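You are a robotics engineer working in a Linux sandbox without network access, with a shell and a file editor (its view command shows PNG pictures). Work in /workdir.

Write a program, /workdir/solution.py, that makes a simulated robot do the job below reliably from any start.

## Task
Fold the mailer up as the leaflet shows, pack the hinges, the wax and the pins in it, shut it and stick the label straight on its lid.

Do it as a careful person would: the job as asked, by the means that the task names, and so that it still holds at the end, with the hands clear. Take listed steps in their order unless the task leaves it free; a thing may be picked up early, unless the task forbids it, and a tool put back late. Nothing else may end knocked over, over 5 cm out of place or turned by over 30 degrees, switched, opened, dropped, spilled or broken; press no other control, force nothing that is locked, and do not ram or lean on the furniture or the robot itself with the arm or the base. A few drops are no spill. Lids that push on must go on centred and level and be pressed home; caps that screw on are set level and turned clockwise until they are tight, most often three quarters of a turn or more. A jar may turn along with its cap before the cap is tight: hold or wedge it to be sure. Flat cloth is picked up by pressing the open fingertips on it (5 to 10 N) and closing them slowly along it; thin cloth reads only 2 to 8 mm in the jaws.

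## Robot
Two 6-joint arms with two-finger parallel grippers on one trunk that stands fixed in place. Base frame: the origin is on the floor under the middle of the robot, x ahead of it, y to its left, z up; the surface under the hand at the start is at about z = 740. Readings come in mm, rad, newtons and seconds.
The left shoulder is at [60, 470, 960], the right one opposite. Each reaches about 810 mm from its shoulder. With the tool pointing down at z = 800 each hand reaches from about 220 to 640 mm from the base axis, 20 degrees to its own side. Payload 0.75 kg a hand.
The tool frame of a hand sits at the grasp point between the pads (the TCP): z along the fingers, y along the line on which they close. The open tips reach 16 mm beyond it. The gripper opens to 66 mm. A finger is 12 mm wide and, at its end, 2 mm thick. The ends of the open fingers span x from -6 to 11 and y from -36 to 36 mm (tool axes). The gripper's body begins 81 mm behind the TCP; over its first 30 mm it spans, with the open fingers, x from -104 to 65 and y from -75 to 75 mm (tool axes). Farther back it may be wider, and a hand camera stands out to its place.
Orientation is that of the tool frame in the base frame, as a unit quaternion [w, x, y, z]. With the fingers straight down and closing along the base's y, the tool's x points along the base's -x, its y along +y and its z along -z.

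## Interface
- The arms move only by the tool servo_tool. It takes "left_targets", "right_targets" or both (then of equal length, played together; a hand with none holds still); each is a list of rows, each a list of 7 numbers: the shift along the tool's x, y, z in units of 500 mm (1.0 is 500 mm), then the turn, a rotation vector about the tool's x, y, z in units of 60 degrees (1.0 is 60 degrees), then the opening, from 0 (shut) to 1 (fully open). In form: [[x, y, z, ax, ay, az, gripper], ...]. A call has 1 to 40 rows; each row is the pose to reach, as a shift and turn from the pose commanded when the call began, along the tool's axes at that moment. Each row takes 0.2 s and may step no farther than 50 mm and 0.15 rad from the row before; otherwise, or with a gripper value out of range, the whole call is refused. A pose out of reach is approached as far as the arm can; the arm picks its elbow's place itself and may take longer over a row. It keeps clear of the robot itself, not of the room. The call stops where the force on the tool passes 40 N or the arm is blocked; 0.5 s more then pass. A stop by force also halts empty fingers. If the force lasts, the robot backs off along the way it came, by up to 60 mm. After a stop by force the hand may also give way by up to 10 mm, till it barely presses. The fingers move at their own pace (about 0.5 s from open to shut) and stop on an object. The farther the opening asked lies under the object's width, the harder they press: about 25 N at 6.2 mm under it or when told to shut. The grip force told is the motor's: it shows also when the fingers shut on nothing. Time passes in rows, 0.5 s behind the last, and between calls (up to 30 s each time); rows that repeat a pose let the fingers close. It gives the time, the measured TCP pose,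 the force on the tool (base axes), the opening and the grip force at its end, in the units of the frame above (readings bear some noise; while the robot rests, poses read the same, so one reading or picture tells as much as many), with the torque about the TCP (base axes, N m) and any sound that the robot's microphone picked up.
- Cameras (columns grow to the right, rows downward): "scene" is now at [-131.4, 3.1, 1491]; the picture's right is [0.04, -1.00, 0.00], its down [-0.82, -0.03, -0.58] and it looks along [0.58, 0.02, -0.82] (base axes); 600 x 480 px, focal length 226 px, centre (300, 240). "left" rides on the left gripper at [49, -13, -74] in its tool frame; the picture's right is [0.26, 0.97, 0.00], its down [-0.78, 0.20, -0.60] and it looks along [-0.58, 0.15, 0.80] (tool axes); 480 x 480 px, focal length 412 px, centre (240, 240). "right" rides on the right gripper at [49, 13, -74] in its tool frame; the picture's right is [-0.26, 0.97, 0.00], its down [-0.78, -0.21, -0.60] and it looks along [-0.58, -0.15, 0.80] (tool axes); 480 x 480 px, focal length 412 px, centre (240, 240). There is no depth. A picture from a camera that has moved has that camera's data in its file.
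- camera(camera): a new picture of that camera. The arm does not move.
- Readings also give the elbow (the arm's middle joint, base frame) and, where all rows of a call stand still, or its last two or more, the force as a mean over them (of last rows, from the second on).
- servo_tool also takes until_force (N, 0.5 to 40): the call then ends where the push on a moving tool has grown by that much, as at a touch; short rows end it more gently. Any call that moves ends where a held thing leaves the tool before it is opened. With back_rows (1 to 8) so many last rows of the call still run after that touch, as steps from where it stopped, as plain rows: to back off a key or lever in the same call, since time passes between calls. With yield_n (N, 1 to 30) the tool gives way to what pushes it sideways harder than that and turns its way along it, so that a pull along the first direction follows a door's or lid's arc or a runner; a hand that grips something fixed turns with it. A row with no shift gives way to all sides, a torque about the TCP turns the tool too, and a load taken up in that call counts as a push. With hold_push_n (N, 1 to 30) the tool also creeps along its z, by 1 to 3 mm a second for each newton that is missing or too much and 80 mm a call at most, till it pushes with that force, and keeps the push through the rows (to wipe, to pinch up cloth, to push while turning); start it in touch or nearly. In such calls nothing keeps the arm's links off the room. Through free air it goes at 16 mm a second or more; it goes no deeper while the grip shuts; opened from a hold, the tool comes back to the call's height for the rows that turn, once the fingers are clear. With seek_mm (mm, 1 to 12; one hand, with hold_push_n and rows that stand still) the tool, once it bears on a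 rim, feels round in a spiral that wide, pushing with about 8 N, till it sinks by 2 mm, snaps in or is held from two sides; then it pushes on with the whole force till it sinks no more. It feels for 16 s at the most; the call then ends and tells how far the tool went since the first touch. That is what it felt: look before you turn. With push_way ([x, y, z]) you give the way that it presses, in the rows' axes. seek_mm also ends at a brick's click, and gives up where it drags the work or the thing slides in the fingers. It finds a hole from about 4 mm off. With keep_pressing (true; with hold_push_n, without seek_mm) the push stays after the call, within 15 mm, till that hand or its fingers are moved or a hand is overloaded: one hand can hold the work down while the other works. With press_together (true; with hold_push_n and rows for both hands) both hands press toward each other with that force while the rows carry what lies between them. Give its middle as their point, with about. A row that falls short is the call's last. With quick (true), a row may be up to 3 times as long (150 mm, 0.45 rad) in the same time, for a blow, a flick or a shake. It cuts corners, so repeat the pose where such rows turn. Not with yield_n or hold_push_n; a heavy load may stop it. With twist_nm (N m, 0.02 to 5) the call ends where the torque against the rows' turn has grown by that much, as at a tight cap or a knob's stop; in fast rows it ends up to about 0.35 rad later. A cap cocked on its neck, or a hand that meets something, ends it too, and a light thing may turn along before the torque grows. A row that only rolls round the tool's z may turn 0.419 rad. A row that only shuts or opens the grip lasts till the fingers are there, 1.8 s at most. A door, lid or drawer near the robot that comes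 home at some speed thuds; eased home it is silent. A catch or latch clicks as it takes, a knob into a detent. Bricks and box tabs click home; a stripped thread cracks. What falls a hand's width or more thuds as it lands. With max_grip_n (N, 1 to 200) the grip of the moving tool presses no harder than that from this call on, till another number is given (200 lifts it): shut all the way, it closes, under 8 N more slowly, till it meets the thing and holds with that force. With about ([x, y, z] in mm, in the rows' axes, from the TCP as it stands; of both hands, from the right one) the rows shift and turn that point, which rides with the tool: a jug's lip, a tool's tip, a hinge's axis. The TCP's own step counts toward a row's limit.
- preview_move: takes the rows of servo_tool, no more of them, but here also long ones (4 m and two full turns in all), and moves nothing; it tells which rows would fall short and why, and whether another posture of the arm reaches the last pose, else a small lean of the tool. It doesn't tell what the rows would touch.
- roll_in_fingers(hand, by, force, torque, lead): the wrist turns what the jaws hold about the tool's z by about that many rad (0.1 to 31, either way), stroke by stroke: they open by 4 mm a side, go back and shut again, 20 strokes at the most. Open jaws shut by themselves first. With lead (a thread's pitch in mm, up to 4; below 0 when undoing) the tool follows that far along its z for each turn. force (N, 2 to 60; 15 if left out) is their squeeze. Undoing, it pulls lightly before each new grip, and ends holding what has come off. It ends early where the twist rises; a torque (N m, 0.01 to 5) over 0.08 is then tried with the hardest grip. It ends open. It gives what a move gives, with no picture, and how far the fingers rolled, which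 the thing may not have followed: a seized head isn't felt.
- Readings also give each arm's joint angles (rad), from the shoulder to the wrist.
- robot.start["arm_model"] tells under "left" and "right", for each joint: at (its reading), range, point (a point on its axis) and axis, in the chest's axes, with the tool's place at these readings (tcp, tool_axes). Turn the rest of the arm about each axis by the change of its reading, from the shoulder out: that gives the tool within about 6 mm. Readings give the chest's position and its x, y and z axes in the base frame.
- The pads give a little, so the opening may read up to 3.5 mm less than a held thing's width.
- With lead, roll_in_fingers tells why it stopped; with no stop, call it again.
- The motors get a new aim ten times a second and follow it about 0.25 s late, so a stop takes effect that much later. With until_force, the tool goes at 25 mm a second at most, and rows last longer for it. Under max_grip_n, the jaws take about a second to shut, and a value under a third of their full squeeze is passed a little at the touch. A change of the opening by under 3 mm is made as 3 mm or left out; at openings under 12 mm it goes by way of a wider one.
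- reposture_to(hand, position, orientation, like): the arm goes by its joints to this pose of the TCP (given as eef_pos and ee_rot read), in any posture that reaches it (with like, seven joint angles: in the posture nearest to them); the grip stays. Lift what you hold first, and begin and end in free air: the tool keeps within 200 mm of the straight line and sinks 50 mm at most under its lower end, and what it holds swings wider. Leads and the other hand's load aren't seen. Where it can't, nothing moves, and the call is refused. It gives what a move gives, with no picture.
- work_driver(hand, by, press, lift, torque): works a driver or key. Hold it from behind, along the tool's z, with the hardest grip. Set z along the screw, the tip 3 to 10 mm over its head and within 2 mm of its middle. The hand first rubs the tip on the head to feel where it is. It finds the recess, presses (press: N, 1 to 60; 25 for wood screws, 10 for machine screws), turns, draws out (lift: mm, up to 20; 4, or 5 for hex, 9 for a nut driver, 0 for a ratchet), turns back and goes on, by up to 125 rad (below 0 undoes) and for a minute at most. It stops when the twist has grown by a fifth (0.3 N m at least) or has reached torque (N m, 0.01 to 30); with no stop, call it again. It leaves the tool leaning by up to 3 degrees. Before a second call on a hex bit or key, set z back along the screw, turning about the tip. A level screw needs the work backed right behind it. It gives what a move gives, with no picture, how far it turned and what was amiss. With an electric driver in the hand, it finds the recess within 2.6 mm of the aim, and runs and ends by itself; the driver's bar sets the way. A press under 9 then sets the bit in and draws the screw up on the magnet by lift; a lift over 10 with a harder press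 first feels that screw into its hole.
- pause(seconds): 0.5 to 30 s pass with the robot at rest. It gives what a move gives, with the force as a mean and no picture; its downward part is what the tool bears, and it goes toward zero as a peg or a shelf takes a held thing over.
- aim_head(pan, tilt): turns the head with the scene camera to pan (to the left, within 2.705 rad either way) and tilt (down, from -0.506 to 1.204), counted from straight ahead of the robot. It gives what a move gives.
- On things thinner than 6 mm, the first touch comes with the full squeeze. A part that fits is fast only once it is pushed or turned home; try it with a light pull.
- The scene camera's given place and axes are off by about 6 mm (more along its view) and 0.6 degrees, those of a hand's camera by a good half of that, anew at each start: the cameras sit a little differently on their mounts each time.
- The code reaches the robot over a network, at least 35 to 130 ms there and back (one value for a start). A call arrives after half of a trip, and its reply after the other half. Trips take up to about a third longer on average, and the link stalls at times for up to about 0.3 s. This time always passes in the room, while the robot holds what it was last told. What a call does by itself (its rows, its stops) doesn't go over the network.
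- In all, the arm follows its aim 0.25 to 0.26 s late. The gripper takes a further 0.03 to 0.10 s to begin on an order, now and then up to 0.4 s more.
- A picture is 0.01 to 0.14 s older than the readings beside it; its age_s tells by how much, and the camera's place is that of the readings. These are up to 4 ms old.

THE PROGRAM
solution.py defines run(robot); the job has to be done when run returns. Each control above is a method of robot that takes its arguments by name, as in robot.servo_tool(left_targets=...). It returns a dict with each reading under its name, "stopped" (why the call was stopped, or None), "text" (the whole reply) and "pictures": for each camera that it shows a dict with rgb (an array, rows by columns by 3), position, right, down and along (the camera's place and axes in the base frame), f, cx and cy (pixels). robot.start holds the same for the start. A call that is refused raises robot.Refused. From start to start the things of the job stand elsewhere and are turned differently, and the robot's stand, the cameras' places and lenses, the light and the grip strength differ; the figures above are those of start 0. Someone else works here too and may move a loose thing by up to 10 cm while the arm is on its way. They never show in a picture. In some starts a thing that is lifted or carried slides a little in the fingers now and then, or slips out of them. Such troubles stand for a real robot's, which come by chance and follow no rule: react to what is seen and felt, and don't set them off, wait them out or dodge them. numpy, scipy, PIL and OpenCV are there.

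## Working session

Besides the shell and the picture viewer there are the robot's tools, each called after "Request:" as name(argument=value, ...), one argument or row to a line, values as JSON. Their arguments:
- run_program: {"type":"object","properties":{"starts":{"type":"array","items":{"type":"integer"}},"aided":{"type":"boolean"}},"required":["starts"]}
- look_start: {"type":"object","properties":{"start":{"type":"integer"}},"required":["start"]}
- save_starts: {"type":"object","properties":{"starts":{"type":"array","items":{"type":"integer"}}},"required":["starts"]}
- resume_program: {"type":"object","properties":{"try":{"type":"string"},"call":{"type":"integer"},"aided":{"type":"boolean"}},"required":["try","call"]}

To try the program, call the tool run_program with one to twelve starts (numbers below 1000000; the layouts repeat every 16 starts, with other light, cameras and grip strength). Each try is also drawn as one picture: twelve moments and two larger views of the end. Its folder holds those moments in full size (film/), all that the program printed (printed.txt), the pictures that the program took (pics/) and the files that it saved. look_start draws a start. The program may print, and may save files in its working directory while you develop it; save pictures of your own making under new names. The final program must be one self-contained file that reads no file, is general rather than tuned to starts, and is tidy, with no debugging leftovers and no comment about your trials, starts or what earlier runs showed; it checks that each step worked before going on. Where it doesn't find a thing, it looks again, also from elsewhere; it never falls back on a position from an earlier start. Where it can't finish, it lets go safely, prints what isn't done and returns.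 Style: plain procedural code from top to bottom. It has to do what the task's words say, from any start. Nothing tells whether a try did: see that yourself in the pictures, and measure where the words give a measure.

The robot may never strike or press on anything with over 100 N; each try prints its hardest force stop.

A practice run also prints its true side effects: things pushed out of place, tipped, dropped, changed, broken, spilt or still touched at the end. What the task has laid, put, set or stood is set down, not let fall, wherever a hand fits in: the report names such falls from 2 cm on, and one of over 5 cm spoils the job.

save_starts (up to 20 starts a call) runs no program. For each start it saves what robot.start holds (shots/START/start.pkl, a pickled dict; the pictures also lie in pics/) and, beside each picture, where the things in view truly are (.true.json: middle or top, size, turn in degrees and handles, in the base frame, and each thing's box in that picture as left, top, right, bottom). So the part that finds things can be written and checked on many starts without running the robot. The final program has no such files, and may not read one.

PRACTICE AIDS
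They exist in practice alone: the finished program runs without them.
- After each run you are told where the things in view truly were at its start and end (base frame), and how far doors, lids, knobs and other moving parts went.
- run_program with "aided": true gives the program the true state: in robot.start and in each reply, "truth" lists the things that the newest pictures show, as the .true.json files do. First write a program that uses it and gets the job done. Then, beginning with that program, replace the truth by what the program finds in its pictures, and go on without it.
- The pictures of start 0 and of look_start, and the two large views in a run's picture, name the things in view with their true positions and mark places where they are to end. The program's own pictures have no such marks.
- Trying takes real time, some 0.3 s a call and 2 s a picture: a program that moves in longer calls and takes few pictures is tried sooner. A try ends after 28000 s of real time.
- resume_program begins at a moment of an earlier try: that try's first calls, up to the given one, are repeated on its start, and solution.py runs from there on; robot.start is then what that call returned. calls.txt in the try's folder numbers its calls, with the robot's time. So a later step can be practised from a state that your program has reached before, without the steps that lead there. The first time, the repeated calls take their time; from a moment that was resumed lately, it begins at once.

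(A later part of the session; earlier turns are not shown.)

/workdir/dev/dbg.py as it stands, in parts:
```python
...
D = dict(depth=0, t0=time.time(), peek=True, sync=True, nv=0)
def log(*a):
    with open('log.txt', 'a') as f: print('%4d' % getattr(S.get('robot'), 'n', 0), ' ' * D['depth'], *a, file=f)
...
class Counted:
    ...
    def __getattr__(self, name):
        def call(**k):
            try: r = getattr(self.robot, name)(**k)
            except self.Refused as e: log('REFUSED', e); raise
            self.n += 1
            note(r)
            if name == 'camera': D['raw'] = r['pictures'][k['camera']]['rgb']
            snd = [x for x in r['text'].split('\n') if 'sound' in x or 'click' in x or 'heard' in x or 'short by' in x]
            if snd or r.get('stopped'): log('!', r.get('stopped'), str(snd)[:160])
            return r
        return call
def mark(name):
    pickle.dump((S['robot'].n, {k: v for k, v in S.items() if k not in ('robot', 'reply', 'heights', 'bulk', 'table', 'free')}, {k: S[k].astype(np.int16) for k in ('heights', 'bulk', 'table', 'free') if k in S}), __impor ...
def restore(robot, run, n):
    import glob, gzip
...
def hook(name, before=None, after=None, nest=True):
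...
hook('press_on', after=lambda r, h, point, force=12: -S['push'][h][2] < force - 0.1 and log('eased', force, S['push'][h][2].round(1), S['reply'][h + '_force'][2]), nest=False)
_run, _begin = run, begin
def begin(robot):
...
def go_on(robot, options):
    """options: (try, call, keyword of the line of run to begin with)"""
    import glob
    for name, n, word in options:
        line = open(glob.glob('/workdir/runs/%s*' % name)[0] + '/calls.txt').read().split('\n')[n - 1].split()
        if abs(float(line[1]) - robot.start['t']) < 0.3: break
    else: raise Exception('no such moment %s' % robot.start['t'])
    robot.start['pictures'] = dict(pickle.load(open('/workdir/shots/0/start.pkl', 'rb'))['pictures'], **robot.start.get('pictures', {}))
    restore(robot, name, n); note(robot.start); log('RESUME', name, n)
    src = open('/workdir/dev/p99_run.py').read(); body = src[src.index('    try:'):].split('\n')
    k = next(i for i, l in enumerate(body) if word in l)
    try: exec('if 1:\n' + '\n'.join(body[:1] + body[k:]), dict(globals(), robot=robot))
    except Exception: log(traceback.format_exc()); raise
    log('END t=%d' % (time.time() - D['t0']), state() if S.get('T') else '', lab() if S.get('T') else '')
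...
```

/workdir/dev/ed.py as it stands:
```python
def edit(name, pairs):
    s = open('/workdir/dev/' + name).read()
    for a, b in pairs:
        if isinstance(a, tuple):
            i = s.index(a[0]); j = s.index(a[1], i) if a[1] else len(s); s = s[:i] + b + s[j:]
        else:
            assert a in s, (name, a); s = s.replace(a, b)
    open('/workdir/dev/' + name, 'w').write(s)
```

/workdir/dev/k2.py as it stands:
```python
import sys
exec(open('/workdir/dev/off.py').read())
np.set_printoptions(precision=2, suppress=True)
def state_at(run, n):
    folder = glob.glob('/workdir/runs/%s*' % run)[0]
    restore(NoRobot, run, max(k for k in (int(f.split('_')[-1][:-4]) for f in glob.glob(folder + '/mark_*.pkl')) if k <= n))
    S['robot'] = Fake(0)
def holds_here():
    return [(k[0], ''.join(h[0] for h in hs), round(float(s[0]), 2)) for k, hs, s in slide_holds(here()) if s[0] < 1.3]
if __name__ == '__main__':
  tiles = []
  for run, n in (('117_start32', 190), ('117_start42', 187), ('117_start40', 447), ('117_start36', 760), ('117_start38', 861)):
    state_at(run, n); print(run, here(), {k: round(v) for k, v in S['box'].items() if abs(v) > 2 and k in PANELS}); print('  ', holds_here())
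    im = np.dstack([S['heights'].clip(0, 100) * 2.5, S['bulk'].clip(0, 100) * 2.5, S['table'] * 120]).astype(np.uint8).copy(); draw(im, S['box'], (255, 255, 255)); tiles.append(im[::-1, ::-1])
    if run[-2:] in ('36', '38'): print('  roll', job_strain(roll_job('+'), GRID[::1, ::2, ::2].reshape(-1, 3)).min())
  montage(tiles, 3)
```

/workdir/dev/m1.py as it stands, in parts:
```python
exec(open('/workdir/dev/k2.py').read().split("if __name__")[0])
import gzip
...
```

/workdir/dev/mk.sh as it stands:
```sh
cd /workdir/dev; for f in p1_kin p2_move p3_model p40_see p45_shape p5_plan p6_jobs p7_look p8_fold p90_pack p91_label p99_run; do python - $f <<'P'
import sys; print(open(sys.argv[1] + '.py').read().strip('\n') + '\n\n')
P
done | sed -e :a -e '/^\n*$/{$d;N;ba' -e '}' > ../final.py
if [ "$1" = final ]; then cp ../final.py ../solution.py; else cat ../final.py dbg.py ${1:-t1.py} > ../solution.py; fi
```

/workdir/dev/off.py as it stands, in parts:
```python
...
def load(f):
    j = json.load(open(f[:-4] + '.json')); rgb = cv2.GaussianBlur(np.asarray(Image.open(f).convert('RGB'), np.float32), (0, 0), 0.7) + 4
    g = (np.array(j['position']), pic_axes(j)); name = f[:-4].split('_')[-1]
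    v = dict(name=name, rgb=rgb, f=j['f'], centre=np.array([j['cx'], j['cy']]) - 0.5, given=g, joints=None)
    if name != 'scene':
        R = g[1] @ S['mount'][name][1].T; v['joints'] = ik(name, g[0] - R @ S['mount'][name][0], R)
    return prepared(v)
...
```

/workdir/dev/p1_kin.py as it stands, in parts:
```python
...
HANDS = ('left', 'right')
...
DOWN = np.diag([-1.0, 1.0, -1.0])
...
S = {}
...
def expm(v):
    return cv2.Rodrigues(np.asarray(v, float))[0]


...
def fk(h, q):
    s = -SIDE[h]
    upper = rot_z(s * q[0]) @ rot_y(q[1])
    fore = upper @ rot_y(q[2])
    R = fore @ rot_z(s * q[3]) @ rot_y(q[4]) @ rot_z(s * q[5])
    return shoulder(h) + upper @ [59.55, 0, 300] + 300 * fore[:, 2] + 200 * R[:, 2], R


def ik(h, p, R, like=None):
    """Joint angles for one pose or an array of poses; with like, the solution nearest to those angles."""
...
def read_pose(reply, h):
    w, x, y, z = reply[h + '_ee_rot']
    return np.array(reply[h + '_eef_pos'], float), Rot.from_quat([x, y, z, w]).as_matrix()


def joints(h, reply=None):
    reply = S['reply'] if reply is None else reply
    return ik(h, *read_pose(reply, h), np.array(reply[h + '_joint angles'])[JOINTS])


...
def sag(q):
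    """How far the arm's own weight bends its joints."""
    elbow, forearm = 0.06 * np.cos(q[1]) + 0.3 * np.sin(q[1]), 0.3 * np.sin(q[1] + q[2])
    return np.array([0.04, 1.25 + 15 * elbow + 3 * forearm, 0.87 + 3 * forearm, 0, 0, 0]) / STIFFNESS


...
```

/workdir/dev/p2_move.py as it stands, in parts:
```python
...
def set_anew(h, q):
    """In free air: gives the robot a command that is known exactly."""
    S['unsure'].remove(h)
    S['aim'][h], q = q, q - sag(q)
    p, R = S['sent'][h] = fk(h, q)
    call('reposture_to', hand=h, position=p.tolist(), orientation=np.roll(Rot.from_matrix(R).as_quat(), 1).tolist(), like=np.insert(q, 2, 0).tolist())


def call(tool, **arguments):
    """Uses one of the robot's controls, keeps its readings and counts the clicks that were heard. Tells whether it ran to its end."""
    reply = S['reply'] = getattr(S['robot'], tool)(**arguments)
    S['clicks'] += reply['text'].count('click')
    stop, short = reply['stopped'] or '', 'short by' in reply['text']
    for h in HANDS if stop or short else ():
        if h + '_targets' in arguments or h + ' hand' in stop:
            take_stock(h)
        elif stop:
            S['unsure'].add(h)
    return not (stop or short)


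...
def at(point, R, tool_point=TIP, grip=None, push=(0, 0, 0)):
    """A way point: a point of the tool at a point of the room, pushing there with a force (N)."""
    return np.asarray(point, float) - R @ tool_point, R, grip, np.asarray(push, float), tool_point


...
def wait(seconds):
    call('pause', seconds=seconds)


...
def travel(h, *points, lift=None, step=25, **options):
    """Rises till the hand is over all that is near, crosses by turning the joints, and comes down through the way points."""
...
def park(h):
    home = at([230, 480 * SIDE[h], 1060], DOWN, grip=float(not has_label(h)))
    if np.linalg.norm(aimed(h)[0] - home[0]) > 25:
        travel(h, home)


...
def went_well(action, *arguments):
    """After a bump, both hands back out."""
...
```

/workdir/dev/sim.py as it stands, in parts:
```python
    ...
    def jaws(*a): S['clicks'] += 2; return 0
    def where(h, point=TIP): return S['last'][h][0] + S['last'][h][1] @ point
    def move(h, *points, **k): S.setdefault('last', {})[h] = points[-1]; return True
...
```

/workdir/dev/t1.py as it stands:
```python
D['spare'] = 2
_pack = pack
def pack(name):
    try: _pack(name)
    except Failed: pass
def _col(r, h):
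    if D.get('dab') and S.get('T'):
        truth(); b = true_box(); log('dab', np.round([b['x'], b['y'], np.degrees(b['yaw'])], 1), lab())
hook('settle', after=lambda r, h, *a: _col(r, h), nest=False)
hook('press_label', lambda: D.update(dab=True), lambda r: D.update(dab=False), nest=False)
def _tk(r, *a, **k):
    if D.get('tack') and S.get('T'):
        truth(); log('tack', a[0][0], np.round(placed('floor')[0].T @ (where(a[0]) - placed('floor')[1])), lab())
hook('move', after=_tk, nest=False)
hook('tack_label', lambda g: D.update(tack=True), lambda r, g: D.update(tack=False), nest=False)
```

```bash
cd /workdir; for r in 125_start88 122_start65 125_start80; do awk '/STICK_LABEL/{f=1} f' runs/$r/log.txt | cut -c1-170 | sed 's/array//g; s/front:.*lid/lid/' | grep -v dab; grep dab runs/$r/log.txt | sed -n '1p;$p' | sed 's/array//g'; echo; done
```

```text
1723  STICK_LABEL t=5196
1728   label [ 518.1 -213.8  -53.3] (([ 5.1, -5.8]), np.float64(-0.3)) 8
1730   route 9 [440.  135.  -67.5]
1730   slide fingers 0 l 9/9 [440.  135.  -67.5]
1744     end [-2.  0. -0.] [0. 0. 0.] [ 0.  1. -4.]
1748   seen l [ 5.8 -7.  -1.3] 2 (439 153 -64) lid:92 tuck:88 i-:95 w-:89 i+:96 w+:89 | w+-34
1750   route 2 [440.  135.  -67.5]
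1750   peel (-75, -90, -35) (np.float64(1.44165941392658), 42, 97)
1759    grip r 0.0 23.1
1770   label off [-2.6  2.3  0. ] 7.7 ('label', ([15.2,  0.5, 92. ]), 4, 33)
1775   label off [-0.8  1.   0. ] 1.0 ('label', ([19.2,  4.1, 65. ]), 1, 6)
1780   label off [-1.5  0.1  0. ] 0.0 ('label', ([18.7,  3.2, 66. ]), 0, 9)
1780   TACK_LABEL t=5345
1780    by right 0.93
1786    tack l [18. 18. 57.] ('label', ([16.5,  3.2, 68. ]), 2, 29)
1788    tack l [18. 18. 57.] ('label', ([16.9,  4.1, 68. ]), 2, 29)
1788    eased 10 -8.5 14.2
1790    tack l [55. 27. 67.] ('label', ([16.3,  3.8, 69. ]), 0, 13)
1792    tack l [55. 27. 56.] ('label', ([16.3,  3.8, 69. ]), -3, 21)
1794    tack l [-13.  29.  68.] ('label', ([16.3,  3.8, 70. ]), 0, 15)
1796    tack l [-14.  28.  57.] ('label', ([15.8,  5.1, 73. ]), 6, 42)
1798    tack l [20. 13. 68.] ('label', ([16.3,  3.8, 70. ]), 0, 16)
1800    tack l [18. 18. 56.] ('label', ([14.9,  3.3, 72. ]), 3, 42)
1803    tack r [ -9. -57.  76.] ('label', ([16.3, -0.7, 61. ]), 3, 7)
1805    tack l [ 16.  19. 145.] ('label', ([15.9, -1.6, 56. ]), 3, 3)
1809   label off [-4.5 -1.9  0. ] 3.0 ('label', ([15.9, -1.6, 56. ]), 3, 3)
1809   PRESS_LABEL t=5440
1809    by left 0.53
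1866   label off [-4.1 -2.1  0. ] 3.1 ('label', ([15. , -1.1, 56. ]), 3, 3)
1866  BACK_OUT t=5621
1868  END t=5626 (440 153 -64) lid:92 tuck:88 i-:95 w-:89 i+:96 w+:89 ('label', ([15. , -1.1, 56. ]), 3, 3)
1812    dab [438.5 154.  -64.2] ('label', ([15.9, -1.6, 56. ]), 3, 3)
1861    dab [439.5 153.  -64.2] ('label', ([15. , -1.1, 56. ]), 3, 3)

1460  STICK_LABEL t=3842
1464   label [ 474.8 -253.   -87.3] (([3.8, 3. ]), np.float64(0.7)) 7
1466   route 8 [ 455.  135. -120.]
1466   slide fingers 2 l 8/8 [ 455.  135. -120.]
1479     end [10. 21.  0.] [  2.   2. -14.] [-4.  5. 15.]
1484   seen l [-0.2  1.1  0.2] 2 (465 155 -120) lid:91 tuck:88 i-:93 w-:92 i+:85 w+:89 | tuck-5
1484   peel (-30, -90, 35) (0.8400000000000001, 28, 110)
1495    grip r 0.0 33.0
1505   snap share 0.578125
1505   label off [2.6 3.  0. ] -9.3 ('label', ([26.9,  8.4, 95. ]), -4, 36)
1510   label off [3.3 9.2 0. ] 0.7 ('label', ([23. , 13.1, 67. ]), 1, 9)
1515   label off [ 1.5 -3.9  0. ] -1.4 ('label', ([19.5,  3.1, 68. ]), 0, 11)
1520   label off [ 3.7 -2.1  0. ] -0.6 ('label', ([17.6,  6.6, 68. ]), 1, 12)
1525   label off [ 0.3 -0.7  0. ] -0.3 ('label', ([12.1,  8. , 69. ]), 2, 13)
1525   TACK_LABEL t=4031
1525    by right 0.49
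1531    tack l [16. 16. 60.] ('label', ([12.2,  5.8, 68. ]), 1, 26)
1533    tack l [-14.  28.  68.] ('label', ([12.9,  6.7, 69. ]), 1, 13)
1535    tack l [-16.  26.  56.] ('label', ([12.6,  7.2, 68. ]), 4, 19)
1537    tack l [57. 28. 66.] ('label', ([12.9,  6.7, 69. ]), 1, 13)
1539    tack l [57. 28. 56.] ('label', ([13.7,  7.2, 70. ]), -1, 33)
1541    tack l [20. 14. 67.] ('label', ([12. ,  6.2, 69. ]), 2, 13)
1543    tack l [16. 16. 59.] ('label', ([12.1,  4. , 68. ]), 1, 27)
1546    tack r [ 91. -28.  76.] ('label', ([12.8,  2.7, 59. ]), 4, 1)
1551   label off [-7.1  1.7  0. ] 3.3 ('label', ([12.8,  2.7, 56. ]), 4, 3)
1551   PRESS_LABEL t=4134
1551    by left 0.26
1611   label off [-7.   1.2  0. ] 3.8 ('label', ([13.3,  2.9, 56. ]), 4, 3)
1611  BACK_OUT t=4343
1612  END t=4348 (466 155 -120) lid:92 tuck:88 i-:93 w-:92 i+:86 w+:89 ('label', ([13.3,  2.9, 56. ]), 4, 3)
1557    dab [ 465.   155.5 -119.7] ('label', ([12.8,  2.7, 56. ]), 4, 3)
1606    dab [ 466.   155.  -119.5] ('label', ([13.3,  2.9, 56. ]), 4, 3)

1412  STICK_LABEL t=4416
1417   label [ 500.  -196.3 -126.6] (([-2. ,  3.7]), np.float64(0.4)) 4
1419   route 10 [410. 150. -45.]
1419   slide fingers 4 l 10/10 [410. 150. -45.]
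1432     end [-2.  0. -1.] [0. 0. 0.] [ 0.  0. -3.]
1436   seen l [-2.2  3.1  0. ] 2 (424 160 -42) lid:91 tuck:88 i-:92 w-:91 i+:93 w+:91 | tuck-5 w-+9 w++6
1436   peel (-105, 90, 35) (np.float64(1.0428588206769256), 28, 110)
1448    grip r 0.0 32.7
1456   label off [3.2 7.1 0. ] -2.6 ('label', ([25.1,  5.6, 94. ]), 0, 31)
1461   label off [ 1.6 -2.   0. ] -1.6 ('label', ([21.4,  2.3, 64. ]), -1, 4)
1465   label off [0.5 1.6 0. ] -0.0 ('label', ([20.1,  5.2, 65. ]), 0, 7)
1465   TACK_LABEL t=4578
1465    by right 0.74
1471    tack l [17. 14. 56.] ('label', ([20.8,  4.4, 65. ]), 1, 12)
1473    tack l [17. 14. 56.] ('label', ([20.8,  4.4, 65. ]), 1, 13)
1473    eased 10 -8.6 16.7
1475    tack l [-15.  25.  66.] ('label', ([20.1,  5.2, 66. ]), 0, 9)
1477    tack l [-17.  27.  55.] ('label', ([19.4,  4.5, 66. ]), 1, 14)
1479    tack l [54. 29. 69.] ('label', ([18.7,  5.3, 67. ]), 0, 11)
1481    tack l [52. 28. 55.] ('label', ([19.5,  5.9, 69. ]), -2, 28)
1483    tack l [20. 15. 68.] ('label', ([18.7,  5.3, 67. ]), 0, 12)
1485    tack l [16. 18. 55.] ('label', ([19.4,  4.5, 68. ]), -1, 29)
1488    tack r [ 45. -61.  77.] ('label', ([18.2,  2.7, 64. ]), -2, 11)
1490    tack l [ 13.  18. 143.] ('label', ([19.3,  2.4, 56. ]), -1, 3)
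1494   label off [-1.6  1.7  0. ] -1.1 ('label', ([19.3,  2.4, 56. ]), -1, 3)
1494   PRESS_LABEL t=4683
1494    by left 0.17
1557   label off [-0.8  1.2  0. ] -1.1 ('label', ([18.2,  2.7, 56. ]), -2, 3)
1557  BACK_OUT t=4860
1559  END t=4865 (422 160 -41) lid:92 tuck:88 i-:92 w-?91 i+:93 w+:91 ('label', ([18.2,  2.7, 56. ]), -2, 3)
1500    dab [423.  160.  -41.6] ('label', ([19.3,  2.4, 56. ]), -1, 3)
1552    dab [422.5 160.  -41.4] ('label', ([19.7,  2.7, 56. ]), -2, 3)
```

```bash
cd /workdir/dev; python - <<'E'
from ed import edit
edit('dbg.py', [("""            if snd or r.get('stopped')""", """            for x in r['text'].split('\\n'):
                key = __import__('re').sub(r'[-0-9.,\\[\\] ]', '', x)[:60]
                if key not in D.setdefault('keys', set()):
                    D['keys'].add(key)
                    if self.n > 8: log('TEXT', x[:250])
            if snd or r.get('stopped')"""),
("_run, _begin = run, begin", """hook('take_stock', lambda h: 'aim' in S and h in S['aim'] and log('stock', h, __import__('sys')._getframe(2).f_code.co_name, np.round(fk(h, joints(h))[0] - fk(h, S['aim'][h])[0])), nest=False)
_run, _begin = run, begin""")])
E
sh mk.sh t1.py; (timeout 250 python sim.py 1 21 > s1.txt 2>&1 &); timeout 250 python sim.py 6 38; sleep 5; cat s1.txt; cat > m4.py <<'E'
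exec(open('/workdir/dev/k2.py').read().split("if __name__")[0])
# smoke test of the motion layer with an ideal robot
class Ideal:
    Refused = KeyboardInterrupt
    def __init__(s):
        s.start = pickle.load(open('/workdir/shots/0/start.pkl', 'rb')); s.r = dict(s.start, stopped=None, text=''); s.cmd = {h: read_pose(s.start, h) for h in HANDS}; s.n = 0; s.stop = None
    def out(s):
        r = dict(s.r, stopped=s.stop); s.stop = None
        for h in HANDS:
            q = ik(h, *s.cmd[h]); q = q + sag(q); p, R = fk(h, q)
            r[h + '_eef_pos'] = p; r[h + '_ee_rot'] = np.roll(Rot.from_matrix(R).as_quat(), 1); r[h + '_joint angles'] = np.insert(q, 2, 0)
        return r
    def servo_tool(s, **k):
        for h in HANDS:
            if h + '_targets' in k:
                row = np.array(k[h + '_targets'][-1]); p, R = s.cmd[h]; s.cmd[h] = (p + R @ row[:3] * 500, R @ expm(row[3:6] * np.radians(60)))
        print('servo', [len(v) for v in k.values() if isinstance(v, list)]); return s.out()
    def reposture_to(s, hand, position, orientation, like):
        s.cmd[hand] = (np.array(position), Rot.from_quat(np.roll(orientation, -1)).as_matrix()); print('reposture'); return s.out()
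    def pause(s, seconds): return s.out()
r = Ideal(); _begin(r); S['box'] = dict(S['seen'], x=420.0, y=100.0, yaw=0.0)
park('left'); print(where('left'))
r.cmd['left'] = (r.cmd['left'][0] + [0, 0, 16], r.cmd['left'][1]); wait(1)
travel('left', at([400, 200, 800], DOWN)); print(where('left'))
r.stop = 'stopped (left hand): the force on the tool passed its limit'; wait(1); print(S['unsure'])
travel('left', at([420, 200, 800], DOWN)); print(where('left'), jaws('left', 20))
r.stop = 'stopped (left hand): the force on the tool passed its limit'
print(went_well(lambda: move('left', at([420, 220, 800], DOWN))), where('left'))
travel('left', at([520, 200, 1100], DOWN)); print(where('left'), S['aim']['left'])
E
python m4.py
```

```text
6 55s 18 (355,154,-102) p~(380,45,-8) p>(380,15,23) pinL6 p>(380,30,0) bacL3 j~(395,105,-83) p>(395,105,-120) pinL4 p~(395,75,-135) froL5 j>(455,60,-60) pinL4 j~(425,45,165) j>(440,30,135) pinL4 j>(350,60,-105) earL3 earL3 j~(380,60,15) j>(395,45,75) earL5 earL6 j>(380,195,90) squL0 rolR6 j>(350,225,-90) rolR7 j>(365,-30,-128) winR3 j>(365,60,-60) winL4 pack j>(380,0,-38) tucL5 tucR7 preR0 f>(410,90,-45) lab8 preL4
38 84s 21 (404,200,-166) p~(410,165,-180) p~(395,150,165) f~(395,120,165) p>(380,90,150) v431 pinR5 p~(410,60,30) p~(395,45,8) bacL5 j~(395,105,-83) p>(395,105,-120) pinL4 p~(395,75,-135) froL4 j>(455,60,-60) pinL5 j~(425,45,165) j>(440,30,135) pinL4 j>(350,60,-105) earL4 earL4 j>(395,45,75) earL4 earL4 j>(380,195,90) squL0 j>(380,195,90) rolR7 j>(350,225,-90) rolR8 j>(365,-30,-128) winR4 j>(365,60,-60) winL5 pack j>(380,0,-38) tucL6 tucR7 preR1 f>(410,105,-38) lab6 preL3
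1 40s 14 (317,170,-66) p>(380,-30,23) v530 pinL4 bacL6 j~(380,90,165) j>(380,90,-165) pinL4 froL7 j>(320,0,-90) pinR8 j~(350,15,-83) j>(410,45,-75) pinL7 earL8 j~(395,15,15) j>(395,15,75) earL2 earL8 j~(380,-45,-143) j>(380,-60,-105) earL4 squR0 rolL9 j>(380,-105,83) rolL6 j>(365,-15,-135) winR5 j>(350,45,-53) winL5 pack tucL5 tucR8 preL0 f>(380,75,-53) lab7 preL3
21 85s 17 (431,126,76) p>(440,-15,30) pinL4 bacL7 j~(395,105,-83) p>(395,105,-120) pinL4 p>(410,45,-143) froL3 j>(380,15,-105) pinR5 j>(410,45,-75) pinL7 earL8 j~(395,15,15) j>(395,15,75) earL2 earL8 j~(410,15,-120) j>(410,15,-113) earL4 j>(395,180,90) squL0 rolR7 j>(365,-75,83) rolL7 j~(410,0,-165) j>(410,0,-143) winR6 j>(395,0,173) winR3 pack j~(395,0,75) j>(410,0,45) tucR6 tucR3 preR4 lab8 preL6
servo [1]
reposture
servo [13]
[ 226.64  479.55 1059.98]
stock left travel [-3. -0. 16.]
servo [1]
reposture
servo [31]
[396.14 202.4  792.55]
stock left call [-4.  2. -7.]
{'right', 'left'}
servo [3]
reposture
servo [5]
servo [1]
[416.75 203.09 792.31] 65.9
servo [1]
stock left call [0. 1. 4.]
X move stopped (left hand): the force on the tool passed its limit
X move stopped (left hand): the force on the tool passed its limit
BACK_OUT t=0
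stock right travel [  0.   1. -12.]
servo [1]
reposture
servo [40]
servo [4]
servo [1]
servo [8]
stock left travel [ 3. -1. 10.]
servo [1]
reposture
servo [28]
False [ 226.56  480.89 1059.98]
servo [38]
[ 490.26  216.67 1071.95] [0.53 0.65 0.47 0.   2.02 0.53]
```

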